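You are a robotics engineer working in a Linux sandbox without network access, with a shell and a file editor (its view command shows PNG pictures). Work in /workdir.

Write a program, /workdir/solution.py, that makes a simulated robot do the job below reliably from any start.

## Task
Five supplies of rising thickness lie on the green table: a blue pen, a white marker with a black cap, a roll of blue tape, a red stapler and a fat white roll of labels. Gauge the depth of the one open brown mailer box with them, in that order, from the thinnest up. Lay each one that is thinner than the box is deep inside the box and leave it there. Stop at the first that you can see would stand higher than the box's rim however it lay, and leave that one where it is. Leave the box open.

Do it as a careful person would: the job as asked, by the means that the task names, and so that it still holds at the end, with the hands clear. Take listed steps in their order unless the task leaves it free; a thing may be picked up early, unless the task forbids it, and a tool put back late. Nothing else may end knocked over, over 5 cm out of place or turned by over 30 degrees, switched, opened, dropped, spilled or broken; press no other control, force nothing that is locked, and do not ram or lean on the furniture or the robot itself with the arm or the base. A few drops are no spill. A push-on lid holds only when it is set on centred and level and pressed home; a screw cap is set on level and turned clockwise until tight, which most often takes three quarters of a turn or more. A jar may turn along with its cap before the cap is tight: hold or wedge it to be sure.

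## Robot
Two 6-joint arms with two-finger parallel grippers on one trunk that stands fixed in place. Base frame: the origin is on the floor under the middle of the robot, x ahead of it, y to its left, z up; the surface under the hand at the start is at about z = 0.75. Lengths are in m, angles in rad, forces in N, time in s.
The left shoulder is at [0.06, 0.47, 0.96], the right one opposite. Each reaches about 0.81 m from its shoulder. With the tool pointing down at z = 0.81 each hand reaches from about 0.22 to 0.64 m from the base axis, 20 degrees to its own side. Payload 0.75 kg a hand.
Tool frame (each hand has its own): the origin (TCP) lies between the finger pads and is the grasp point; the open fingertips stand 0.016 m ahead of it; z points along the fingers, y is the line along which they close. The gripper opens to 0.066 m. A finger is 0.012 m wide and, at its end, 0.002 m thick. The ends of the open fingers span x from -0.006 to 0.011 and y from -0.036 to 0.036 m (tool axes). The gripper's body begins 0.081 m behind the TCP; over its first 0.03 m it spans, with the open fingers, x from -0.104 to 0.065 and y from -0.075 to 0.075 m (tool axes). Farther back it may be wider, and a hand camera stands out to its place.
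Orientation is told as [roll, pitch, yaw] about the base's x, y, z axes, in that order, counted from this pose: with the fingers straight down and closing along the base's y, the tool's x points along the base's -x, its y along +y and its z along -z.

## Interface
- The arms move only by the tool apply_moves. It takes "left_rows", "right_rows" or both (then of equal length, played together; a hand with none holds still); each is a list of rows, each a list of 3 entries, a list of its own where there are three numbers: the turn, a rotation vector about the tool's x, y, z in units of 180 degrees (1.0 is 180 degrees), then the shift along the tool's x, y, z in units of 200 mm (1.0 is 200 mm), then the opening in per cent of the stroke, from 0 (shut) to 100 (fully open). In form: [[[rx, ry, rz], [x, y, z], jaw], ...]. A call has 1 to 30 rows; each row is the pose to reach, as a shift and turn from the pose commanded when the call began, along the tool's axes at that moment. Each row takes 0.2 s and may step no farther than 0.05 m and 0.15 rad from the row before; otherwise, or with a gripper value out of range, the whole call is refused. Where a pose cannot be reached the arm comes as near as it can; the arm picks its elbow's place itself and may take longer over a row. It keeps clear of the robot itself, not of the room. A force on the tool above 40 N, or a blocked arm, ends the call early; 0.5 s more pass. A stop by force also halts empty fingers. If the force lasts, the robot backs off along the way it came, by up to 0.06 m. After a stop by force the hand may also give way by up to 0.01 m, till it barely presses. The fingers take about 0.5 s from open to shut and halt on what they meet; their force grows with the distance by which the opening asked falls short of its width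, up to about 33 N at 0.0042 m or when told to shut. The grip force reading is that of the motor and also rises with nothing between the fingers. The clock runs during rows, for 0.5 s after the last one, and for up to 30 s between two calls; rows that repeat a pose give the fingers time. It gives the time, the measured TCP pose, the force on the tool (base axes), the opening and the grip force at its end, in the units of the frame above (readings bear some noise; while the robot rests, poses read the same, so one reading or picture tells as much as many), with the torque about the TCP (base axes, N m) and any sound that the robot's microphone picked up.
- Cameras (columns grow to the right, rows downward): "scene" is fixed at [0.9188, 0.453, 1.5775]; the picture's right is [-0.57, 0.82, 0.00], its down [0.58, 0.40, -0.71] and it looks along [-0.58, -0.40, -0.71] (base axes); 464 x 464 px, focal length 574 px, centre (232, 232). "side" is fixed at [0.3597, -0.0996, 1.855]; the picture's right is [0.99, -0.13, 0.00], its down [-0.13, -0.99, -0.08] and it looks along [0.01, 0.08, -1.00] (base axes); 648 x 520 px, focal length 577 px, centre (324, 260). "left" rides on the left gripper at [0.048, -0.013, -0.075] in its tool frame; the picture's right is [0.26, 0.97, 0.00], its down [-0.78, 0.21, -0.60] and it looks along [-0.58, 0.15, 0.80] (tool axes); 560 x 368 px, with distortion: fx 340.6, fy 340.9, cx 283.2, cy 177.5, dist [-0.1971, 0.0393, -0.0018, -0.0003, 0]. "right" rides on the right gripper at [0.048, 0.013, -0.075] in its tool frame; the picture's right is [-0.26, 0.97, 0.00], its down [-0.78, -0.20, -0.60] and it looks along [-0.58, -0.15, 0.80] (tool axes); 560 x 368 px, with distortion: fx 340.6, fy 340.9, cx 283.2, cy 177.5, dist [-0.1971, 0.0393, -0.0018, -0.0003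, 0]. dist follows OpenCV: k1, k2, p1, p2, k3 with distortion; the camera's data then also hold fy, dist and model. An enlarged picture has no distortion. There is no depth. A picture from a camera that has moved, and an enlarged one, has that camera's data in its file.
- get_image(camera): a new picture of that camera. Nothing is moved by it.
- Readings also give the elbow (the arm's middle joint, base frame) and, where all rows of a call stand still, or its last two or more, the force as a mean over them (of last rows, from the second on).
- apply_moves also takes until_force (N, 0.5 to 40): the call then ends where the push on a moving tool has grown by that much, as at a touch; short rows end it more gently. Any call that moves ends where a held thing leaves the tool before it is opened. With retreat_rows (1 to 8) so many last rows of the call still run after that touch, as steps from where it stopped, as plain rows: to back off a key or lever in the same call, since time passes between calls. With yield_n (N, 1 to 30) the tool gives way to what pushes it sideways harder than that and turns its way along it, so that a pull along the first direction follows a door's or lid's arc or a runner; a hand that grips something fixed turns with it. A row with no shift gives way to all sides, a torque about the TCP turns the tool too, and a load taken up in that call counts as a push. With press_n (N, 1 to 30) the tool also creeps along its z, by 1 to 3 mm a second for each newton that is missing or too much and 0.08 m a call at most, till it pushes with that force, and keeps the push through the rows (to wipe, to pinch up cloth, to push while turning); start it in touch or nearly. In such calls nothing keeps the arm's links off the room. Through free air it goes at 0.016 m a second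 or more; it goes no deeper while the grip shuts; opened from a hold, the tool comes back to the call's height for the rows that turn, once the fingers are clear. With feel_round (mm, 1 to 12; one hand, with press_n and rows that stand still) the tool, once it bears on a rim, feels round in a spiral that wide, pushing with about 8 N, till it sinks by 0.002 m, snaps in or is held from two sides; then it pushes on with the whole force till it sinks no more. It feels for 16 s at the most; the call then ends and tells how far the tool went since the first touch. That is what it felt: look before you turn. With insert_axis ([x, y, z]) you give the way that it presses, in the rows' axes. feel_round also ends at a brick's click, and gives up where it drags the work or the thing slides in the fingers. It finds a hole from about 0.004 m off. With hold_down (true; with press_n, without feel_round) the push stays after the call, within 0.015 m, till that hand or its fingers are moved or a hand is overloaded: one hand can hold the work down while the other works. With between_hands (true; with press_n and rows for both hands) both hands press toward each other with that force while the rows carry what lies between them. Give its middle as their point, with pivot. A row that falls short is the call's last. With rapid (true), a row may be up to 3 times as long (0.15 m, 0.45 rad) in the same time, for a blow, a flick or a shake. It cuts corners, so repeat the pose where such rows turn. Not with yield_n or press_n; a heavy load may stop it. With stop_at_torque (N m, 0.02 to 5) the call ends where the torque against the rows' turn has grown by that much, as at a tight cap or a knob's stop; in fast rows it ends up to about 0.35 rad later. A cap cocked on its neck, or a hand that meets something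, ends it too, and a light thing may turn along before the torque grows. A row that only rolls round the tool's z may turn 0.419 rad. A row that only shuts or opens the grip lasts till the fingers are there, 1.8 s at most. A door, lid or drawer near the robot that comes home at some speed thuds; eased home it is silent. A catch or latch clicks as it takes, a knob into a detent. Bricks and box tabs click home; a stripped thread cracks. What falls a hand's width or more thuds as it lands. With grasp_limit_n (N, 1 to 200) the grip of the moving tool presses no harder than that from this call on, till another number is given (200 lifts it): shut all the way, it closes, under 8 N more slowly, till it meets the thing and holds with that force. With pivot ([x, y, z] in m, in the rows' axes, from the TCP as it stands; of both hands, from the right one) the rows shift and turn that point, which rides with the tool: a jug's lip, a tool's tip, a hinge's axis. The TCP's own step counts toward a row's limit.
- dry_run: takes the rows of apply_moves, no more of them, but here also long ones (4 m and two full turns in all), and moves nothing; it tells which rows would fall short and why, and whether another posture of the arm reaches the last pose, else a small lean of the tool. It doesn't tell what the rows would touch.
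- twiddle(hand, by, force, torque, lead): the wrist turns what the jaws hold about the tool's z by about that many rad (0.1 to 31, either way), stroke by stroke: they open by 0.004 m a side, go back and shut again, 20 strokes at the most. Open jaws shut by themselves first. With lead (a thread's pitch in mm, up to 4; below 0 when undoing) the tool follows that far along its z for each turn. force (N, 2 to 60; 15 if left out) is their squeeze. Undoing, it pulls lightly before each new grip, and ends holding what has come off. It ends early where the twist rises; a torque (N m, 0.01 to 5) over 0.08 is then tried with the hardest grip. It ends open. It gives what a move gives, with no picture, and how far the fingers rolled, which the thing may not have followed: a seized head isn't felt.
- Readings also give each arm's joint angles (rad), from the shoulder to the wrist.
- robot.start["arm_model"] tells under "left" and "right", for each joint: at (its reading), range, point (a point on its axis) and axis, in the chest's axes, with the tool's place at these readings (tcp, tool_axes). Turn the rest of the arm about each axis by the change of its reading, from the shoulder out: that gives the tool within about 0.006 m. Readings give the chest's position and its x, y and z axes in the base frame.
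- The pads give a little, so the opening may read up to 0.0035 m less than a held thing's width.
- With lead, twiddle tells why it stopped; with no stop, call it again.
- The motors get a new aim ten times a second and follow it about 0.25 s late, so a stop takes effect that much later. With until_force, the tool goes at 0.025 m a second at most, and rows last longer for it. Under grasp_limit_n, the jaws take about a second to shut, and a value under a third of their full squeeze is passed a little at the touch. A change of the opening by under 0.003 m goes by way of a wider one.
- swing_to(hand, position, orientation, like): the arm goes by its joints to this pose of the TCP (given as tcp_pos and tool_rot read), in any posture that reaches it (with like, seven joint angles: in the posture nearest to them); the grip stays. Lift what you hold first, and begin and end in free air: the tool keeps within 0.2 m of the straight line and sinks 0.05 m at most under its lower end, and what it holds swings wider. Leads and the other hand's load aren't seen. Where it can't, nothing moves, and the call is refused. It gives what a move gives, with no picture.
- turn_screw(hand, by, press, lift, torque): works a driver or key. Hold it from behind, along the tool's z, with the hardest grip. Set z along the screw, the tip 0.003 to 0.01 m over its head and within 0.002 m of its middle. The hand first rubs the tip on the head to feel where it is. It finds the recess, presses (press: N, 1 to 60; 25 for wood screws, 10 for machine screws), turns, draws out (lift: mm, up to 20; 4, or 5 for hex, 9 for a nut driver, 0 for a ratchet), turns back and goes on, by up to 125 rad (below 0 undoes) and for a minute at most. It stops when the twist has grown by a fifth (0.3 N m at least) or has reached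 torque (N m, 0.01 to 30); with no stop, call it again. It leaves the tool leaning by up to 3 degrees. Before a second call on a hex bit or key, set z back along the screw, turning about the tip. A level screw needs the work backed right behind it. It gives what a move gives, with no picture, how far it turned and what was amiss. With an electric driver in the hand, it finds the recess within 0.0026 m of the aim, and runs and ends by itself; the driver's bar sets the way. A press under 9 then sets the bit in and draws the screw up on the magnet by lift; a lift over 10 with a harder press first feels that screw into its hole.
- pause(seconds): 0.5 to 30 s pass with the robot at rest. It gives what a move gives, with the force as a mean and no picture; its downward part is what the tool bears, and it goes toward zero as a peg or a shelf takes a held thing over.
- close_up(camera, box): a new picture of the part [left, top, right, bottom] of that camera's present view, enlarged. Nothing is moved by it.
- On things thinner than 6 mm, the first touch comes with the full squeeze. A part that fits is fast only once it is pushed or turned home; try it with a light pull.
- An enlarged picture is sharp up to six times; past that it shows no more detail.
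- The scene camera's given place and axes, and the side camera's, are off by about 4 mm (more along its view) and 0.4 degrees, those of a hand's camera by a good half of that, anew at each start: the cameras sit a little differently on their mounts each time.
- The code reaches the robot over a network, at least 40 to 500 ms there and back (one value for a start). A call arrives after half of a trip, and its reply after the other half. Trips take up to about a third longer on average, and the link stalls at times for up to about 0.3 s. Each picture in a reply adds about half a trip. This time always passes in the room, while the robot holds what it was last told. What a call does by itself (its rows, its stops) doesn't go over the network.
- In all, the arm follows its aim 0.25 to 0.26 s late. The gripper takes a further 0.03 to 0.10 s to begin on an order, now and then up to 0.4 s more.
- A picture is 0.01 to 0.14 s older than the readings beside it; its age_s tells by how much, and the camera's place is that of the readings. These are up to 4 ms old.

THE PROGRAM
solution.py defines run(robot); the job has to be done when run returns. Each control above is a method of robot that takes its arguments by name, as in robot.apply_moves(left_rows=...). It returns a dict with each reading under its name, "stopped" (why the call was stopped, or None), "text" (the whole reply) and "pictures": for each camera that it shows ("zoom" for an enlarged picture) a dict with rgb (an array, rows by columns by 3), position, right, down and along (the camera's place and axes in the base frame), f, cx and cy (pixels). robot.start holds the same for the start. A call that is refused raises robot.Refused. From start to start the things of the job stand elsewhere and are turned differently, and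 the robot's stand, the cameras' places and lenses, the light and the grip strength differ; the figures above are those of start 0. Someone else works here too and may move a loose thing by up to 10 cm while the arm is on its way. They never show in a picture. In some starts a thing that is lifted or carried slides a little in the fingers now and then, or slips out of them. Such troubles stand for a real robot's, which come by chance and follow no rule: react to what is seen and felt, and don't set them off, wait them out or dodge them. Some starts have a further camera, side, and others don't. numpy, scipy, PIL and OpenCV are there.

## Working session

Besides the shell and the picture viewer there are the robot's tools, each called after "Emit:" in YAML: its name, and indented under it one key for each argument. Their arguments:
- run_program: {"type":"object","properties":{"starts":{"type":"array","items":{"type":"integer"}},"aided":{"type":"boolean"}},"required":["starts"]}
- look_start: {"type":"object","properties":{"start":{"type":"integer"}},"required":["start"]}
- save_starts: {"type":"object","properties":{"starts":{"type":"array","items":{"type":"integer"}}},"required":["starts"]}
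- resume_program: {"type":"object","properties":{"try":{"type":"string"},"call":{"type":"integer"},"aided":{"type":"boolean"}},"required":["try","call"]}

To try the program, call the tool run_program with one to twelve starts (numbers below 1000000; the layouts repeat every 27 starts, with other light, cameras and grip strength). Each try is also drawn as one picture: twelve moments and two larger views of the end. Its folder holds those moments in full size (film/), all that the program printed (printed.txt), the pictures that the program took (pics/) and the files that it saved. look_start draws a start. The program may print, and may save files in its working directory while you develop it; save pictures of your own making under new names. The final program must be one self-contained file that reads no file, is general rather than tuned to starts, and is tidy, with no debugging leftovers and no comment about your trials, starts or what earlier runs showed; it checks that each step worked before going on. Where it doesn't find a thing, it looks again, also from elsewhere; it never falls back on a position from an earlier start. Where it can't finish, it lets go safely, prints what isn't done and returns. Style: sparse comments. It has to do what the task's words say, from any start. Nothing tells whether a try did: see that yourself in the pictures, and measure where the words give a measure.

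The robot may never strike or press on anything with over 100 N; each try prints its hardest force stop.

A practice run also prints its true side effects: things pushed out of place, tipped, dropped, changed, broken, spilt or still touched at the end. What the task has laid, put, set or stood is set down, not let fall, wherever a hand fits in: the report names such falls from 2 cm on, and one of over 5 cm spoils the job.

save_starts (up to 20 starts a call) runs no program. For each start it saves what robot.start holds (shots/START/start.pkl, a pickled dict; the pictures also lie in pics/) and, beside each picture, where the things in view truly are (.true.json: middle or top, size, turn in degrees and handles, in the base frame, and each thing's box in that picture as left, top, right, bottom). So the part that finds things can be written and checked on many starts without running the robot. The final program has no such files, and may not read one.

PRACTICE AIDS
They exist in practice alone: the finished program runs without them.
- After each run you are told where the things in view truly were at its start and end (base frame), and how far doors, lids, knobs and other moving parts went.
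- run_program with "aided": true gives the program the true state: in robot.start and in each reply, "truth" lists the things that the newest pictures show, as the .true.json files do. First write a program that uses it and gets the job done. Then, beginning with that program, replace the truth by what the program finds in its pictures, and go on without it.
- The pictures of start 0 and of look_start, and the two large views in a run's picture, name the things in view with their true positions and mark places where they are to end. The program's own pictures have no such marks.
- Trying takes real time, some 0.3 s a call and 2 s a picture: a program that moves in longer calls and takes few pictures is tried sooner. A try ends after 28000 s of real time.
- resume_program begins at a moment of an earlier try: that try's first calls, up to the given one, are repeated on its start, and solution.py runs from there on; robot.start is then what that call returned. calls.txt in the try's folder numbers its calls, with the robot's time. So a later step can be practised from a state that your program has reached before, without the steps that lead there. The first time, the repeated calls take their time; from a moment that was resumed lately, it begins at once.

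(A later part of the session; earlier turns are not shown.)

```bash
cd /workdir; cat src/a_kin.py src/b_world.py
```

```text
import math
from contextlib import suppress
from itertools import takewhile

import cv2
import numpy as np
from scipy import ndimage
from scipy.spatial.transform import Rotation

TABLE = 0.75
UP = np.array([0.0, 0.0, 1.0])
DOWN = np.diag([-1.0, 1.0, -1.0])


def turn(axis, angle):
    angle = np.asarray(angle, float)
    i, j = (axis + 1) % 3, (axis + 2) % 3
    R = np.zeros(angle.shape + (3, 3))
    R[..., axis, axis] = 1
    R[..., i, i] = R[..., j, j] = np.cos(angle)
    R[..., j, i] = np.sin(angle)
    R[..., i, j] = -R[..., j, i]
    return R


def rotvec(R):
    return Rotation.from_matrix(R).as_rotvec()


def rotmat(v):
    return Rotation.from_rotvec(v).as_matrix()


def wrap(angle, period=2 * math.pi):
    return (angle + period / 2) % period - period / 2


def norm(v):
    return np.linalg.norm(v, axis=-1)


def apply(R, v):
    return np.einsum("...ij,...j->...i", R, v)


# ---------------------------------------------------------------- arms

SIDE = {"left": 1, "right": -1}
OTHER = {"left": "right", "right": "left"}
UPPER, FORE, HAND, CRANK = 0.3058, 0.3, 0.1998, 0.196
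TIP, STROKE, PINCH = 0.016, 0.066, np.array([0.002, 0, 0.008])
FLANGE = np.array([[0.0, 0, 1], [0, 1, 0], [-1, 0, 0]])
Q_LOW = np.array([-2.2, -1.2, 0.38, -2.2, 0.3, -2.9])
Q_HIGH = np.array([2.2, 1.205, 2.75, 2.2, 2.05, 2.9])


def shoulder(hand):
    return np.array([0.06, 0.47 * SIDE[hand], 0.96])


def links(hand, q):
    """Origin and axes of the upper arm, forearm, wrist link and tool at joint angles q."""
    a, s, e, r, w, t = np.moveaxis(np.asarray(q, float), -1, 0)
    heading = turn(2, a)
    upper = heading @ turn(1, s + CRANK - math.pi / 2)
    elbow = shoulder(hand) + UPPER * upper[..., 0]
    fore = heading @ turn(1, s + e - math.pi / 2) @ turn(0, r)
    wrist = elbow + FORE * fore[..., 0]
    link = fore @ turn(1, w)
    return (elbow, upper), (wrist, fore), (wrist, link), (wrist + HAND * link[..., 0], link @ turn(0, t) @ FLANGE)


def forward(hand, q):
    return links(hand, q)[3]


def inverse(hand, p, R):
    """Elbow-up joint angles for a tool pose, and whether they are usable."""
    d = p - HAND * R[..., 2] - shoulder(hand)
    a = np.arctan2(d[..., 1], d[..., 0])
    length = norm(d)
    bend = np.arccos(np.clip((length ** 2 - UPPER ** 2 - FORE ** 2) / (2 * UPPER * FORE), -1, 1))
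    s = (np.arctan2(norm(d[..., :2]), d[..., 2]) - CRANK
         - np.arctan2(FORE * np.sin(bend), UPPER + FORE * np.cos(bend)))
    e = bend + CRANK
    M = np.swapaxes(turn(2, a) @ turn(1, s + e - math.pi / 2), -1, -2) @ R @ FLANGE.T
    q = np.stack([a, s, e, np.arctan2(M[..., 1, 0], -M[..., 2, 0]),
                  np.arccos(np.clip(M[..., 0, 0], -1, 1)),
                  np.arctan2(M[..., 0, 1], M[..., 0, 2])], -1)
    return q, np.all((q > Q_LOW) & (q < Q_HIGH), -1)


def tool_spheres(hand, gap):
    """Rows of x, y, z, radius in the tool frame; the fingers come first."""
    balls = []
    for s in (-1, 1):
        for x0, x1, z, r in ((-0.003, 0.008, 0.013, 0.003), (-0.006, 0.01, 0.001, 0.006),
                             (-0.01, 0.013, -0.015, 0.0095), (-0.014, 0.016, -0.036, 0.015),
                             (-0.006, 0.006, -0.06, 0.016)):
            balls += [(x, s * (gap / 2 + min(r, 0.015)), z, r) for x in (x0, x1)]
    for s in (-1, 1):
        for x, y in ((0.008, 0.064), (0.014, 0.04), (0.019, 0.014)):
            balls += [(k * x, s * y, -0.086, 0.016) for k in (-1, 1)]
        balls += [(-0.106, s * 0.008, -0.116, 0.021), (-0.086, s * 0.008, -0.129, 0.021)]
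    balls += [(0.055, -0.015 * SIDE[hand], -0.084, 0.013), (-0.05, 0, -0.128, 0.017), (0, 0, -0.114, 0.031)]
    return np.array(balls)


FINGERS = 20
LINK_SPHERES = (
    np.array([(0, 0, 0, 0.055), (-0.05, 0, 0, 0.05), (-0.11, 0, 0, 0.04), (-0.17, 0, 0, 0.04)]),
    np.array([(0, 0.015, 0, 0.021), (0, -0.015, 0, 0.021), (-0.005, 0, 0, 0.028), (-0.03, 0, 0, 0.028),
              (-0.058, 0, 0, 0.028), (-0.085, 0, 0, 0.028), (-0.064, -0.023, 0, 0.027),
              (-0.085, -0.023, 0, 0.027), (-0.115, 0, 0, 0.026), (-0.14, 0, 0, 0.026), (-0.165, 0, 0, 0.026),
              (-0.19, 0, 0, 0.026), (-0.215, 0, 0, 0.028), (-0.245, 0, 0, 0.04), (-0.27, 0, 0, 0.048)]),
    np.array([(0.025, 0.013, 0, 0.02), (0.025, -0.013, 0, 0.02), (0.052, 0.011, 0.002, 0.023),
              (0.052, -0.011, 0.002, 0.023), (0.048, 0, 0.02, 0.023)]))


def arm_spheres(hand, q, tool):
    frames = links(hand, q)[::-1]
    parts = (tool,) + LINK_SPHERES[::-1]
    centres = [p[:, None] + balls[:, :3] @ np.swapaxes(R, 1, 2) for (p, R), balls in zip(frames, parts)]
    return np.concatenate(centres, 1), np.concatenate([balls[:, 3] for balls in parts])


def joints_of(reading, hand):
    a, s, _, e, r, w, t = reading[hand + "_joint angles"]
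    k = -SIDE[hand]
    return np.array([k * a, s, e, k * r, w, k * t])


def pose_of(reading, hand):
    R = Rotation.from_euler("xyz", reading[hand + "_tool_rot"]).as_matrix() @ DOWN
    return np.array(reading[hand + "_tcp_pos"]), R


# ---------------------------------------------------------------- things

FLOOR, RIM = TABLE + 0.003, TABLE + 0.084
INNER = np.array([0.162, 0.1405])
HINGE = np.array([0.0, 0.151, TABLE + 0.082])
OPEN_LID, LID_MARGIN = math.radians(112), 0.014
ORDER = ("pen", "marker", "tape", "stapler", "labels")
SIZE = {"pen": (0.142, 0.011, 0.01), "marker": (0.135, 0.019, 0.018), "tape": (0.112, 0.112, 0.025),
        "stapler": (0.15, 0.038, 0.058), "labels": (0.09, 0.09, 0.106)}
BORE = {"tape": 0.038, "labels": 0.0}


def slab(P, low, high):
    gaps = [np.maximum(low[i] - P[..., i], P[..., i] - high[i]) for i in range(len(low))]
    outside = np.sqrt(sum(np.maximum(g, 0) ** 2 for g in gaps))
    return outside + np.minimum(np.maximum.reduce(gaps), 0)


def thing_distance(name, P):
    """Signed distance of points in the thing's frame, whose origin is under its middle."""
    length, width, height = SIZE[name]
    if name in BORE:
        flat = np.stack([np.hypot(P[..., 0], P[..., 1]), P[..., 2]], -1)
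        return slab(flat, (BORE[name] or -1, 0), (length / 2, height))
    return slab(P, (-length / 2, -width / 2, 0), (length / 2, width / 2, height))


def thing_spheres(name):
    length, width, height = SIZE[name]
    if name in BORE:
        r = height / 2
        return np.array([((length / 2 - r) * math.cos(a), (length / 2 - r) * math.sin(a), r, r)
                         for a in np.arange(14) * math.pi / 7])
    r = min(width, height) / 2
    return np.array([(x, 0, z, r) for z in sorted({r, height - r})
                     for x in np.linspace(r - length / 2, length / 2 - r, 7)])


def local(P, pose):
    return (P - pose[0]) @ pose[1]


def flat_pose(x, y, yaw, z=TABLE):
    return np.array([x, y, z]), turn(2, yaw)


def compose(a, b):
    return a[0] + apply(a[1], b[0]), a[1] @ b[1]


def invert(pose):
    R = np.swapaxes(pose[1], -1, -2)
    return -apply(R, pose[0]), R


def placed(balls, pose):
    return pose[0][..., None, :] + balls[:, :3] @ np.swapaxes(pose[1], -1, -2)


def lid_axes(angle):
    """Columns: along the hinge, up the lid, and out of its inner face."""
    return turn(0, math.pi - angle)


class Box:
    """The open mailer: x runs along the hinge and y toward it."""
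    STEP, CORNER, SHAPE = 0.005, np.array([0, -0.27, TABLE - 0.02]), (62, 142, 116)
    fields = {}

    def __init__(self, x, y, yaw, lid):
        self.state = np.array([x, y, yaw, lid])
        self.pose = flat_pose(x, y, yaw, 0.0)

    @staticmethod
    def body_distance(Q):
        return np.minimum.reduce([slab(Q, (0.162, -0.152, 0), (0.176, 0.151, RIM)),
                                  slab(Q, (-1, -0.146, 0), (0.176, -0.1405, RIM)),
                                  slab(Q, (-1, 0.1405, 0), (0.176, 0.151, RIM))])

    @staticmethod
    def lid_distance(Q, angle):
        L = (Q - HINGE) @ lid_axes(angle)
        return np.minimum.reduce([slab(L, (-1, 0, -0.003), (0.17, 0.302, 0.002)),
                                  slab(L, (-1, 0.302, -0.003), (0.18, 0.38, 0.002)),
                                  slab(L, (0.165, 0, 0), (0.17, 0.295, 0.068)),
                                  slab(L, (0.176, 0.302, 0), (0.18, 0.365, 0.07))])

    @classmethod
    def field(cls, degrees):
        """Distance to the box; the lid falls flat if it is nudged, so it counts as thicker than it is."""
        if degrees not in cls.fields:
            Q = np.stack(np.indices(cls.SHAPE, np.float32), -1) * cls.STEP + cls.CORNER
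            lid = cls.lid_distance(Q, math.radians(degrees)) - LID_MARGIN
            cls.fields[degrees] = np.minimum(cls.body_distance(Q), lid).astype(np.float32)
        return cls.fields[degrees]

    def distance(self, P):
        Q = local(P, self.pose)
        Q[..., 0] = abs(Q[..., 0])
        index = np.moveaxis((Q - self.CORNER) / self.STEP, -1, 0)
        return ndimage.map_coordinates(self.field(round(math.degrees(self.state[3]))), index,
                                       order=1, mode="nearest")

    def hides(self, P, eye):
        """Whether the box stands between the points and an eye."""
        Q, way = local(P, self.pose), (eye - P) @ self.pose[1]
        steps = np.arange(0.003, 0.55, 0.0035)[:, None]
        Q = np.float32(Q[..., None, :] + np.minimum(steps / norm(way)[..., None, None], 1) * way[..., None, :])
        Q[..., 0] = abs(Q[..., 0])
        return np.minimum(self.body_distance(Q), self.lid_distance(Q, self.state[3])).min(-1) < -0.0004

    def parts(self):
        """Corners of the body and of the lid with its flaps."""
        body = np.array([(x, y, z) for x in (-0.18, 0.18) for y in (-0.155, 0.155) for z in (TABLE, RIM)])
        lid = np.array([(x, y, z) for x in (-0.185, 0.185) for y in (0, 0.385) for z in (-0.005, 0.07)])
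        return placed(body, self.pose), placed(lid @ lid_axes(self.state[3]).T + HINGE, self.pose)

    def inset(self, P):
        """How far points are inside the walls, seen from above."""
        return np.min(INNER - abs(local(P, self.pose)[..., :2]), -1)


class World:
    """What the arms must keep clear of."""
    CELL, CORNER, SHAPE = 0.005, np.array([0.1, -0.8]), (180, 320)
    CELLS = np.dstack([np.stack(np.indices(SHAPE), -1) * CELL + CORNER, np.full(SHAPE, TABLE)])
    CLUTTER_HEIGHT = 0.085

    def __init__(self):
        self.box = self.reading = None
        self.things = {}
        self.clutter = self.bare = np.full(self.SHAPE, -1.0)
        self.arms = {}

    def lookup(self, grid, P):
        index = np.moveaxis((P[..., :2] - self.CORNER) / self.CELL, -1, 0)
        return ndimage.map_coordinates(grid, index, order=1, mode="nearest")

    def fixed_distance(self, P):
        return np.minimum(self.box.distance(P), slab(P, (-0.3, -0.6, 0), (0.18, 0.6, TABLE + 0.083)) + 0.006)

    def other_arm_distance(self, hand, P):
        balls = self.arms[OTHER[hand]]
        gaps = (P * P).sum(-1)[..., None] - 2 * P @ balls[:, :3].T + (balls[:, :3] ** 2).sum(1)
        return (np.sqrt(abs(gaps)) - balls[:, 3]).min(-1)

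    def loose_distance(self, P, skip=()):
        d = np.full(P.shape[:-1], 0.2)
        for name, pose in self.things.items():
            if name not in skip:
                d = np.minimum(d, thing_distance(name, local(P, pose)))
        beside, height = self.lookup(self.clutter, P), P[..., 2] - TABLE
        mound = np.maximum.reduce([beside, 0.7 * (beside + height - 0.035), height - self.CLUTTER_HEIGHT])
        return np.minimum(d, mound)

    def set_arm(self, hand, q):
        (elbow, _), (wrist, _), _, (p, R) = links(hand, q)
        balls = [(*(p + R @ c), r) for c, r in (((0, 0, -0.03), 0.06), ((0, 0, -0.1), 0.085),
                                                ((-0.09, 0, -0.12), 0.045))]
        balls += [(*c, 0.055) for c in np.linspace(wrist, elbow, 4)]
        balls += [(*shoulder(hand), 0.1), (*(shoulder(hand) + elbow) / 2, 0.07)]
        self.arms[hand] = np.array(balls)


# ---------------------------------------------------------------- paths

LEVER = np.array([0.5, 0.5, 0.35, 0.2, 0.22, 0.12])
BRACKET = np.array([[-0.106, 0, -0.116], [-0.086, 0, -0.129]])


def self_clearance(hand, q):
    """Gap between the gripper's bracket and the forearm, and between the hand and its own base."""
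    _, (wrist, fore), _, (p, R) = links(hand, q)
    P = (p[:, None] + BRACKET @ np.swapaxes(R, 1, 2) - wrist[:, None]) @ fore
    bracket = slab(P, (-0.3, -0.045, -0.022), (0, 0.022, 0.022)).min(1) - 0.01
    body = p - 0.1 * R[..., 2]
    return np.minimum(bracket, norm((body - shoulder(hand))[:, :2]) - 0.17)


class Space:
    """Clearance of one arm, with what it carries, as a function of its joint angles."""

    def __init__(self, world, hand, gap=STROKE, load=None):
        self.world, self.hand = world, hand
        self.tool = tool_spheres(hand, gap)
        self.skip, self.up, self.dangle = (), None, 0
        if load:
            name, held = load
            balls = thing_spheres(name)
            self.tool = np.vstack([self.tool, np.c_[placed(balls, held), balls[:, 3]]])
            self.skip, self.up = (name,), held[1][:, 2]
            self.dangle = 0.05 if name in BORE else norm(placed(balls, held) - PINCH).max() + balls[0, 3]

    def swing_gaps(self, q):
        """Gaps to what the load would meet if it swung down in the fingers."""
        if not self.dangle:
            return np.ones((len(q), 1))
        p, R = forward(self.hand, q)
        level = np.cross(R[..., 1], UP)[:, None] * np.array([0, 0, -0.7, 0.7])[:, None]
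        C = (p + R @ PINCH)[:, None] + self.dangle * (level - np.outer([0.5, 1, 0.7, 0.7], UP))
        C[..., 2] = np.maximum(C[..., 2], FLOOR)
        return np.minimum(self.world.fixed_distance(C), self.world.loose_distance(C, self.skip) + 0.02)

    def gaps(self, q):
        """Gaps to the fixed obstacles, to the table and what lies on it, to the arm itself, and for a swing."""
        C, r = arm_spheres(self.hand, q, self.tool)
        n = len(self.tool)
        fixed = np.minimum(self.world.fixed_distance(C), self.world.other_arm_distance(self.hand, C))
        loose = np.minimum(self.world.loose_distance(C[:, :n], self.skip), C[:, :n, 2] - FLOOR)
        return (fixed - r, loose + 0.008 - r[:n], self_clearance(self.hand, q)[:, None] + 0.015,
                self.swing_gaps(q) + 0.012)

    def clearances(self, q):
        return np.stack([gaps.min(1) for gaps in self.gaps(q)], 1)

    def strain(self, q):
        *gaps, swing = self.gaps(q)
        gaps = np.hstack(gaps + [0.02 + 0.5 * swing])
        cost = (np.maximum(0.05 - gaps, 0) ** 3).sum(1) * 600 + np.maximum(0.03 - gaps.min(1), 0) ** 2 * 600
        R = forward(self.hand, q)[1]
        up = -R[:, 2, 2] if self.up is None else R[:, 2] @ self.up
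        return cost + (1 - up) ** 2 * (0.02 if self.up is None else 0.15)


def resample(path, step=None, count=None):
    along = np.r_[0, np.cumsum(norm(np.diff(path, axis=0) * LEVER) + 1e-9)]
    at = np.linspace(0, along[-1], count or int(along[-1] / step) + 2)
    return np.stack([np.interp(at, along, path[:, j]) for j in range(6)], 1)


def connect(slack, start, goal, rng, tries=900):
    """Two random trees grown toward each other; None if they do not meet."""
    def grow(tree, target, reach):
        nodes, parents = tree
        i = int(np.argmin(norm((np.array(nodes) - target) * LEVER)))
        line = resample(np.array([nodes[i], target]), 0.012)[1:]
        part = line[:reach]
        blocked = np.flatnonzero(slack(part) < 0)
        n = blocked[0] if len(blocked) else len(part)
        for k in sorted({*range(3, n, 4), n - 1} - {-1}):
            nodes.append(line[k])
            parents.append(i)
            i = len(nodes) - 1
        return n > 0, n == len(line)

    def branch(tree):
        i, out = len(tree[0]) - 1, []
        while i >= 0:
            out.append(tree[0][i])
            i = tree[1][i]
        return out

    trees = ([start], [-1]), ([goal], [-1])
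    if grow(trees[0], goal, 999)[1]:
        return np.array([start, goal])
    for k in range(tries):
        a, b = trees[k % 2], trees[1 - k % 2]
        seed = a[0][rng.integers(len(a[0]))]
        target = np.clip(seed + rng.normal(size=6) * rng.choice([0.02, 0.06, 0.15]) / LEVER, Q_LOW, Q_HIGH)
        if grow(a, target, 16)[0] and grow(b, a[0][-1], 999)[1]:
            return np.array(branch(trees[0])[::-1] + branch(trees[1]))
    return None


def ease(space, path, slack):
    """Shorten a path and push it away from obstacles."""
    def merit(q):
        return space.strain(q).mean() + 0.02 * len(q) * ((np.diff(q, axis=0) * LEVER) ** 2).sum()

    path = resample(path, 0.012)
    for rounds in range(3):
        q = resample(path, count=int(np.clip(len(resample(path, 0.018)), 6, 60)))
        n = len(q) - 2
        smooth = np.linalg.inv(2.2 * np.eye(n) - np.eye(n, k=1) - np.eye(n, k=-1))
        value, step = merit(q), 0.02
        for _ in range(22):
            probes = q[1:-1] + np.r_[np.zeros((1, 6)), np.diag(0.001 / LEVER)][:, None]
            costs = space.strain(probes.reshape(-1, 6)).reshape(7, n)
            slope = (costs[1:] - costs[0]).T / 0.001 / len(q) - 0.04 * len(q) * np.diff(q, 2, axis=0) * LEVER
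            way = smooth @ slope
            way /= norm(way).max() + 1e-12
            while step > 3e-4:
                trial = q.copy()
                trial[1:-1] = np.clip(q[1:-1] - step * way / LEVER, Q_LOW, Q_HIGH)
                new = merit(trial)
                if new < value and slack(resample(trial, 0.01)).min() > -0.002:
                    q, value, step, path = trial, new, min(step * 1.6, 0.05), trial
                    break
                step /= 2
            else:
                break
    return path, value


def route(space, start, goal, rng):
    """A joint path that keeps the widest berth it can; only near its ends may it be as tight as they are."""
    ends = np.array([start, goal])
    at_ends = space.clearances(ends) - 0.003

    def slack(q):
        away = norm((q[:, None] - ends) * LEVER)[..., None]
        return (space.clearances(q) - np.minimum((at_ends + 0.2 * away).min(1), berth)).min(1)

    for near, swing in ((0.022, 0.022), (0.012, 0.015), (0.012, -1), (0.004, -1), (-0.004, -1)):
        berth, found = np.array([near, near, near, swing]), []
        for _ in range(3):
            path = connect(slack, start, goal, rng)
            if path is None:
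                break
            found.append(ease(space, path, slack))
            if len(path) == 2:
                break
        if found:
            return min(found, key=lambda f: f[1])[0]
    return None
```

```bash
cd /workdir; cat src/c_plan.py src/e_arm.py
```

```text
# ---------------------------------------------------------------- grasps and places

# A carry is one row of numbers: which hand, how it grips, and how the thing lies when let go.
WHICH, RELAY, FLIP, LEVEL, ALONG, LEAN, ROUND, AT_X, AT_Y, YAW, SLOPE, ROLL, LIFT = range(13)
SPAN = {"pen": (1, 1, 1, 0, 0.045, 0.9, 0, 0.16, 0.14, 3.2, 0.6, 1.1, 0.03),
        "marker": (1, 1, 1, 0, 0.04, 0.9, 0, 0.16, 0.14, 3.2, 0.6, 1.1, 0.03),
        "tape": (1, 1, 1, 1, 0, 0.65, 3.2, 0.16, 0.14, 3.2, 0.6, 0.6, 0.03),
        "stapler": (1, 1, 1, 1, 0.035, 0.9, 0, 0.16, 0.14, 3.2, 0.5, 0.1, 0.025)}
TIP_HEIGHT = {"pen": (0, 0), "marker": (0, 0), "tape": (0, 0.006), "stapler": (0, 0.024)}
WIDTH = {"pen": 0.01, "marker": 0.018, "tape": 0.018, "stapler": 0.038}
OPEN = {"pen": 0.046, "marker": 0.054, "tape": 0.054, "stapler": STROKE}
LET_GO = 0.018
RELAY_COST = 1.2
FALL = 0.014
SIGHTLINE = np.array([-0.46, 0, 0.88])


def hand_of(carry):
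    return "left" if carry[WHICH] > 0 else "right"


def tip_height(name, X):
    return np.where(X[..., LEVEL] > 0, *TIP_HEIGHT[name][::-1])


def grip_pose(name, X):
    """The tool's pose in the frame of the thing that it holds."""
    lean, height = X[..., LEAN], tip_height(name, X)
    R = turn(1, lean) @ DOWN @ turn(2, math.pi * (X[..., FLIP] > 0))
    tip = np.stack([X[..., ALONG], 0 * lean, height + 0.007 * abs(np.sin(lean))], -1)
    if name == "tape":
        tip[..., 1] = (SIZE[name][0] / 2 + BORE[name]) / 2
        tip[..., 0] = -np.tan(lean) * (SIZE[name][2] - height) / 2
    return tip - TIP * R[..., 2], R


def pick_pose(name, X, pose):
    if name in BORE:
        pose = pose[0], turn(2, X[..., ROUND])
    return compose(pose, grip_pose(name, X))


def laying(name, X, site):
    """The tool's and the thing's pose at release, the thing's pose at rest, and how far its middle sinks."""
    length, width, height = SIZE[name]
    R = site[1] @ turn(2, X[..., YAW]) @ turn(0, X[..., ROLL]) @ turn(1, X[..., SLOPE])
    up = abs(R[..., 2, :])
    if name in BORE:
        under = length / 2 * norm(up[..., :2]) + height / 2 * up[..., 2]
    elif name == "stapler":
        under = up @ np.array(SIZE[name]) / 2
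    else:
        under = length / 2 * up[..., 0] + height / 2 * norm(up[..., 1:])
    p, G = compose((-R[..., 2] * height / 2, R), grip_pose(name, X))
    corners = np.array([(x, y * (WIDTH[name] + LET_GO) / 2, TIP) for x in (-0.006, 0.008) for y in (-1, 1)])
    rise = np.maximum(under + np.maximum(X[..., LIFT], 0), -placed(corners, (p, G))[..., 2].min(-1))
    foot = site[0] + (X[..., [AT_X, AT_Y, AT_Y]] @ (site[1] * (1, 1, 0)).T - p + 0.05 * G[..., 2]) * (1, 1, 0)
    middle = foot + rise[..., None] * UP
    rest = foot, turn(2, np.arctan2(R[..., 1, 0], R[..., 0, 0]))
    return (middle + p, G), (middle - R[..., 2] * height / 2, R), rest, rise - height / 2


def worry(gap, wanted):
    t = np.maximum(1 - gap / wanted, 0)
    return 8 * np.minimum(t, 1) ** 3 + 24 * np.maximum(t - 1, 0)


def crowding(first, first_rest, second, second_rest, second_tool):
    """Cost of a thing lying in the way of a later thing or of the hand that brings it."""
    cost = 0
    for balls, pose, wanted in ((thing_spheres(second), second_rest, 0.025),
                                (tool_spheres("left", WIDTH[second] + LET_GO), second_tool, 0.022)):
        C = (placed(balls, pose) - first_rest[0][..., None, :]) @ first_rest[1]
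        cost = cost + worry((thing_distance(first, C) - balls[:, 3]).min(-1), wanted)
    return cost


class Planner:
    """Chooses hand, grip and place for each thing by a stochastic search."""

    def __init__(self, world, rng):
        self.world, self.rng = world, rng
        self.plans, self.failures = {}, []

    def posture_cost(self, name, X, pose, gap, floor):
        cost = np.zeros(len(X))
        for hand, sign in SIDE.items():
            mine = (X[:, WHICH] > 0) == (sign > 0)
            if not mine.any():
                continue
            p, R = pose[0][mine], pose[1][mine]
            q, _ = inverse(hand, p, R)
            margin = np.minimum(q - Q_LOW, Q_HIGH - q)
            beyond = norm(p - HAND * R[..., 2] - shoulder(hand)) - (UPPER + FORE - 0.012)
            tool = tool_spheres(hand, gap)
            C, r = arm_spheres(hand, q, tool)
            n = len(tool)
            fixed = np.minimum((self.world.fixed_distance(C) - r).min(1),
                               (self.world.box.distance(C[:, :n] + 0.035 * UP) - r[:n]).min(1))
            cost[mine] = (worry(fixed, 0.04) + worry(self_clearance(hand, q), 0.01)
                          + 0.5 * worry(np.delete(margin, 2, 1).min(1), 0.15) + worry(margin[:, 2] + 0.1, 0.1)
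                          + np.maximum(beyond, 0) ** 1.5 * 1500
                          + worry((self.world.loose_distance(C[:, :n], (name,)) - r[:n]).min(1), 0.022)
                          + worry((C[:, FINGERS:, 2] - r[FINGERS:]).min(1) - floor, 0.025))
        for p, R in self.failures:
            cost += 1.5 * np.exp(-(norm(pose[0] - p) / 0.04) ** 2 - 3 * ((pose[1] - R) ** 2).sum((1, 2)))
        return cost

    def grip_cost(self, name, X):
        body = np.vstack([tool_spheres(hand, 0)[FINGERS:] for hand in SIDE])
        p, R = grip_pose(name, X)
        C = placed(body, (p, R))
        lever = X[:, ALONG] / (0.025 if name == "stapler" else 0.045)
        return (worry((thing_distance(name, C) - body[:, 3]).min(1), 0.012) + lever ** 2 + 0.4 * X[:, LEAN] ** 2
                + 0.5 * worry((C[..., 2] - body[:, 3]).min(1), 0.025) + 0.4 * (X[:, LEVEL] > 0)
                + 0.15 * worry(-R[:, 2] @ SIGHTLINE, 0.6))

    def pick_cost(self, name, X, pose):
        return self.posture_cost(name, X, pick_pose(name, X, pose), OPEN[name], TABLE)

    def lay_cost(self, name, X, site):
        tool, pose, rest, fall = laying(name, X, site)
        balls = thing_spheres(name)
        C = placed(balls, pose)
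        return (self.posture_cost(name, X, tool, WIDTH[name] + LET_GO, site[0][2])
                + worry((self.world.loose_distance(C, (name,)) - balls[:, 3]).min(1), 0.025)
                + worry((self.world.box.distance(C) - balls[:, 3]).min(1), 0.028)
                + 0.6 * (fall / FALL) ** 2 + 10 * fall + 300 * np.maximum(fall - FALL, 0)
                + 8 * np.maximum(X[:, LIFT], 0) + 0.2 * X[:, ROLL] ** 2), tool, rest

    def site(self):
        p, R = self.world.box.pose
        return p + FLOOR * UP, R

    def carry_cost(self, name, X, others):
        cost, tool, rest = self.lay_cost(name, X, self.site())
        balls = thing_spheres(name)
        cost += worry((self.world.box.inset(placed(balls, rest)) - balls[:, 3]).min(1), 0.015)
        for other, (other_tool, _, other_rest, _) in others.items():
            pair = (name, rest, other, other_rest, other_tool), (other, other_rest, name, rest, tool)
            cost += crowding(*pair[ORDER.index(other) < ORDER.index(name)])
        direct = X[:, RELAY] < 0
        cost[X[:, RELAY] > 0] += RELAY_COST
        if direct.any():
            cost[direct] += self.pick_cost(name, X[direct], self.world.things[name])
        return cost + self.grip_cost(name, X)

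    def minimise(self, cost, span, known=None, held=None):
        """Random starts, thinned out while each is refined by an evolution strategy; a held grip is kept."""
        if held is not None:
            grip = np.where(np.arange(len(span)) < AT_X, held, 0)
            X, value = self.minimise(lambda X: cost(X + grip), span * (np.arange(len(span)) >= AT_X), held - grip)
            return X + grip, value
        X = self.rng.uniform(-span, span, (6000, len(span)))
        X[:, [SLOPE, LIFT]] *= 0.25
        X[:, ROLL] *= 0.6
        f = np.concatenate([cost(part) for part in np.split(X, 6)])
        group = (X[:, :LEVEL] > 0) @ 2 ** np.arange(LEVEL)
        kinds = np.unique(group)
        X = X[np.concatenate([np.argsort(f + 1e9 * (group != k))[:48 // len(kinds)] for k in kinds])]
        if known is not None:
            X = np.vstack([X, known, known])
            X[-2:, RELAY] = span[RELAY], -span[RELAY]
        scale = span * (np.arange(len(span)) >= ALONG)
        scale[[ROUND, YAW]] *= 0.5
        limit = np.where(np.isin(np.arange(len(span)), (ROUND, YAW)), np.inf, span)
        weights = np.log(5.5 / np.arange(1, 6))
        weights /= weights.sum()
        best, value = X.copy(), cost(X)
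        spread = np.tile(np.eye(len(span)) * 0.17 ** 2, (len(X), 1, 1))
        for keep, rounds in ((len(X), 12), (20, 14), (6, 24)):
            order = np.argsort(value)[:keep]
            X, best, value, spread = X[order], best[order], value[order], spread[order]
            each = np.arange(len(X))
            for _ in range(rounds):
                steps = self.rng.normal(size=(len(X), 18, len(span))) @ np.swapaxes(np.linalg.cholesky(spread), 1, 2)
                Y = np.clip(X[:, None] + steps * scale, -limit, limit)
                f = cost(Y.reshape(-1, len(span))).reshape(Y.shape[:2])
                top = np.argsort(f, 1)[:, :5]
                better = f[each, top[:, 0]] < value
                best[better], value[better] = Y[each, top[:, 0]][better], f[each, top[:, 0]][better]
                steps = steps[each[:, None], top]
                X = weights @ Y[each[:, None], top]
                spread = 0.75 * spread + 0.25 * np.swapaxes(steps, 1, 2) * weights @ steps
        return best[value.argmin()], value.min()

    def into_box(self, name, names, held=None):
        others = {n: laying(n, self.plans[n], self.site()) for n in names if n != name and n in self.plans}
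        self.plans[name], value = self.minimise(lambda X: self.carry_cost(name, X, others),
                                                np.array(SPAN[name], float), self.plans.get(name), held)
        DEBUG("   plan", name, np.round(self.plans[name], 3), round(value, 2))
        return self.plans[name], self.site()

    def onto_table(self, name, onward=None, held=None):
        """A carry to a bare part of the table, from where the onward carry can take the thing."""
        site = flat_pose(0.36, 0, 0)
        span = np.array(SPAN[name], float)
        span[[RELAY, AT_X, AT_Y, SLOPE, ROLL, LIFT]] = 0, 0.2, 0.42, 0, 0, 0
        balls = thing_spheres(name)

        def cost(X):
            total, _, rest = self.lay_cost(name, X, site)
            total += worry((self.world.lookup(self.world.bare, placed(balls, rest)) - balls[:, 3]).min(1), 0.03)
            if held is None:
                total += self.grip_cost(name, X) + self.pick_cost(name, X, self.world.things[name])
            if onward is not None:
                Y, taken = np.tile(onward, (len(X), 1)), []
                for around in np.arange(6) * math.pi / 3 if name in BORE else [0]:
                    Y[:, ROUND] = around
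                    taken.append(self.pick_cost(name, Y, rest))
                total += 1.5 * np.min(taken, 0)
            return total

        X, value = self.minimise(cost, span, held=held)
        DEBUG("   relay", name, np.round(X, 3), round(value, 2))
        return X, site

    def plan(self, names):
        """The next carry of the first of these things, chosen so that room is left for the others."""
        fresh = any(name not in self.plans for name in names)
        for name in names[::-1] * (2 if fresh else 1):
            X, site = self.into_box(name, names)
        return self.onto_table(names[0], X) if X[RELAY] > 0 else (X, site)

    def lookout(self, target):
        """A hand and a free pose from which its camera sees the target."""
        options = []
        for hand in SIDE:
            yaw, lean, roll, far = self.rng.uniform((-3.2, -0.9, -0.5, 0.14), (3.2, 0.9, 0.5, 0.3), (1500, 4)).T
            R = turn(2, yaw) @ turn(1, lean) @ turn(0, roll) @ DOWN
            sightline = R @ (SIGHTLINE + (0, 0.125 * SIDE[hand], 0))
            p = target - sightline * far[:, None]
            q, ok = inverse(hand, p, R)
            hidden = self.world.box.hides(target + 0 * p, p - 0.1 * sightline)
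            cost = (Space(self.world, hand).strain(q) + 100 * ~ok + 5 * hidden + 2 * sightline[:, 2] - 3 * far
                    + 0.1 * abs(q[:, 5]))
            options.append((cost.min(), hand, p[cost.argmin()], R[cost.argmin()]))
        return min(options, key=lambda option: option[0])[1:]


# ---------------------------------------------------------------- motion

class Trouble(Exception):
    """A step did not go as planned; the job looks again and retries."""


class Change(Trouble):
    """Something is no longer where it was; the pose that was tried is not to blame."""


def lead(q, way):
    """How far each joint's aim must lie past its goal to overcome weight and friction."""
    reach = UPPER * math.sin(q[1] + CRANK) + FORE * math.sin(q[1] + q[2])
    shoulder_sag = 0.004 + 0.035 * reach
    sag = np.array([0, shoulder_sag + 0.002, 0.01, 0, 0, 0])
    return way * np.array([0.003, shoulder_sag, 0.008, 0.005, 0.005, 0.006]) - sag


class Arm:
    def __init__(self, robot, world, hand, rng):
        self.robot, self.world, self.hand, self.rng = robot, world, hand, rng
        self.jaw, self.load = STROKE, None
        self.take(robot.start)
        self.aim, self.goal, self.way = None, self.q, np.zeros(6)

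    def take(self, reading):
        self.reading = self.world.reading = reading
        self.q = joints_of(reading, self.hand)
        self.pose = pose_of(reading, self.hand)
        self.width = reading[self.hand + "_gripper_width"]
        self.world.set_arm(self.hand, self.q)

    def sync(self):
        """Makes the commanded pose known by commanding the measured one."""
        self.aim, self.goal, self.way = self.pose, self.q, np.zeros(6)
        with suppress(self.robot.Refused):
            self.take(self.robot.swing_to(hand=self.hand, position=self.reading[self.hand + "_tcp_pos"],
                                          orientation=self.reading[self.hand + "_tool_rot"],
                                          like=self.reading[self.hand + "_joint angles"]))

    def send(self, poses):
        """Plays absolute poses as rows."""
        while poses:
            p0, R0 = self.aim
            rows = []
            for p, R in poses[:30]:
                spin = rotvec(R0.T @ R)
                if norm(spin) > 2.6:
                    break
                rows.append([(spin / math.pi).tolist(), ((p - p0) @ R0 / 0.2).tolist(), 100 * self.jaw / STROKE])
            try:
                self.take(self.robot.apply_moves(**{self.hand + "_rows": rows}))
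                stopped = self.reading["stopped"]
            except self.robot.Refused as refusal:
                stopped = refusal
            if stopped:
                DEBUG("STOP", self.reading["text"])
                self.sync()
                raise (Change if "left the tool" in str(stopped) else Trouble)(f"the {self.hand} arm halted ({stopped})")
            self.aim, poses = poses[len(rows) - 1], poses[len(rows):]

    def play(self, path, pace):
        """Follows a joint path; pace is the longest step of a row at each of its points."""
        if self.aim is None:
            self.sync()
        aims = []
        for q in path:
            self.way = np.clip(self.way + (q - self.goal) / 0.003, -1, 1)
            self.goal = q
            aims.append(q + lead(q, self.way))
        aims = np.vstack([inverse(self.hand, *self.aim)[0], aims])
        fine = np.concatenate([np.linspace(a, b, 9)[1:] for a, b in zip(aims, aims[1:])])
        P, R = forward(self.hand, fine)
        P, R = np.vstack([self.aim[0], P]), np.concatenate([self.aim[1][None], R])
        pace = np.repeat(np.broadcast_to(pace, len(path)), 8)
        rows = np.cumsum(np.maximum(norm(np.diff(P, axis=0)) / pace,
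                                    norm(rotvec(np.swapaxes(R[:-1], 1, 2) @ R[1:])) / np.minimum(5 * pace, 0.12)))
        picks = np.searchsorted(rows, np.linspace(0, rows[-1], int(rows[-1]) + 2)[1:-1]).tolist() + [len(rows) - 1]
        self.send([(P[k + 1], R[k + 1]) for k in picks])

    def space(self):
        return Space(self.world, self.hand, max(self.width, self.jaw), self.load)

    def go(self, p, R):
        space = self.space()
        q, reachable = inverse(self.hand, p, R)
        path = route(space, self.goal, np.clip(q, Q_LOW, Q_HIGH), self.rng)
        if path is None:
            raise Trouble(f"there is no free path for the {self.hand} arm")
        path = resample(path, 0.003)
        room = ndimage.minimum_filter1d(space.clearances(path)[:, :3].min(1), 15)
        DEBUG("go", self.hand, "room", (space.clearances(path).min(0) * 1000).round(), "ends", (space.clearances(path[[0, -1]])[:, 0] * 1000).round(), "len", len(path) * 3, reachable)
        self.play(path, np.clip(room * 0.7, 0.01, 0.036))

    def line(self, p, R):
        p0, R0 = forward(self.hand, self.goal)
        spin = rotvec(R0.T @ R)
        t = np.linspace(0, 1, int(max(norm(p - p0) / 0.003, norm(spin) / 0.02)) + 2)[1:, None]
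        path, _ = inverse(self.hand, p0 + t * (p - p0), R0 @ rotmat(t * spin))
        if norm(forward(self.hand, path[-1])[0] - p) > 0.005 or abs(path - path.clip(Q_LOW, Q_HIGH)).max() > 0.05:
            raise Trouble(f"the place is out of the {self.hand} arm's reach")
        self.play(path, 0.012)

    def above(self, p, R, height):
        """The best place over a pose to come down from or to rise to, with the fingers sliding in their own plane."""
        space, flat = self.space(), UP - R[:, 1] * R[2, 1]
        options = []
        for way in (flat, UP, flat - R[:, 2], -R[:, 2], flat - 3 * R[:, 2]):
            for part in (1, 0.7, 0.4):
                target = p + way / max(way[2], 0.3) * height * part
                q, ok = inverse(self.hand, np.linspace(p, target, 6)[1:], np.tile(R, (5, 1, 1)))
                options.append((space.strain(q).mean() + 2 * (1 - part) + 1e3 * (not ok.all()), target))
        return min(options, key=lambda option: option[0])[1]

    def rise(self, height):
        p, R = forward(self.hand, self.goal)
        self.line(self.above(p, R, height), R)

    def unswing(self, p, R, swing, floor):
        """Comes down to a pose on an arc round the low end of a swung thing, which the floor turns back."""
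        name, held = self.load
        balls = thing_spheres(name)
        spokes = (placed(balls, held) - PINCH) @ turn(1, -np.linspace(swing, 0, 30)) @ R.T
        end = spokes[:, spokes[0, :, 2].argmin()]
        heights = np.maximum(floor + balls[0, 3] - 0.004 - spokes[..., 2].min(1) - (p + R @ PINCH)[2], 0.014)
        space = Space(self.world, self.hand, self.width)
        for share in (1, 0.75, 0.5):
            arc = p + np.c_[share * (end[-1] - end)[:, :2], heights]
            arc = np.vstack([np.linspace(arc[0] + 0.02 * UP, arc[0], 6, endpoint=False), arc])
            path, ok = inverse(self.hand, arc, np.tile(R, (len(arc), 1, 1)))
            room = space.clearances(path)[:, 0]
            DEBUG("   unswing", share, ok.all(), room.min())
            if ok.all() and room.min() > min(room[-1] - 0.005, 0.01):
                self.go(arc[0], R)
                return self.play(path, 0.006)
        raise Trouble(f"the {name} has swung in the fingers")

    def lower(self, p, R, beyond, back_off=0.0):
        """Steps down to a pose, or this far beyond it, until a touch; returns how far above the pose it got."""
        heights, pushes = [], []
        for step in range(14):
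            aim = 0.014 - 0.003 * step
            self.line(p + aim * UP, R)
            heights.append(self.pose[0][2] - p[2])
            pushes.append(self.reading[self.hand + "_contact_force"][2])
            DEBUG("   lower", round(aim * 1000), "pos", np.round((self.pose[0] - p) * 1000, 1), self.reading[self.hand + "_contact_force"])
            touched = (step > 1 and heights[-3] - heights[-1] < 0.001 or heights[-1] > aim + 0.013
                       or pushes[-1] > min(np.median(pushes[:3]) + 7, 15))
            if touched or heights[-1] < 0.0015 - beyond:
                break
        self.goal, self.way = self.q, np.zeros(6)
        if back_off and (touched or heights[-1] > aim + 0.005):
            self.line(self.pose[0] + back_off * UP, self.pose[1])
        else:
            self.play(self.q[None], 0.03)
        DEBUG("   relaxed", np.round((self.pose[0] - p) * 1000, 1), self.reading[self.hand + "_contact_force"])
        return heights[-1]

    def grip(self, opening):
        self.jaw = opening
        self.send([self.aim] * 3)

    def park(self):
        side = SIDE[self.hand]
        rest = np.array([0.05, 0.2 * side, 0.97]), turn(2, -side * math.pi / 2) @ DOWN
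        if abs(self.q - inverse(self.hand, *rest)[0]).max() > 0.1:
            self.go(*rest)
```

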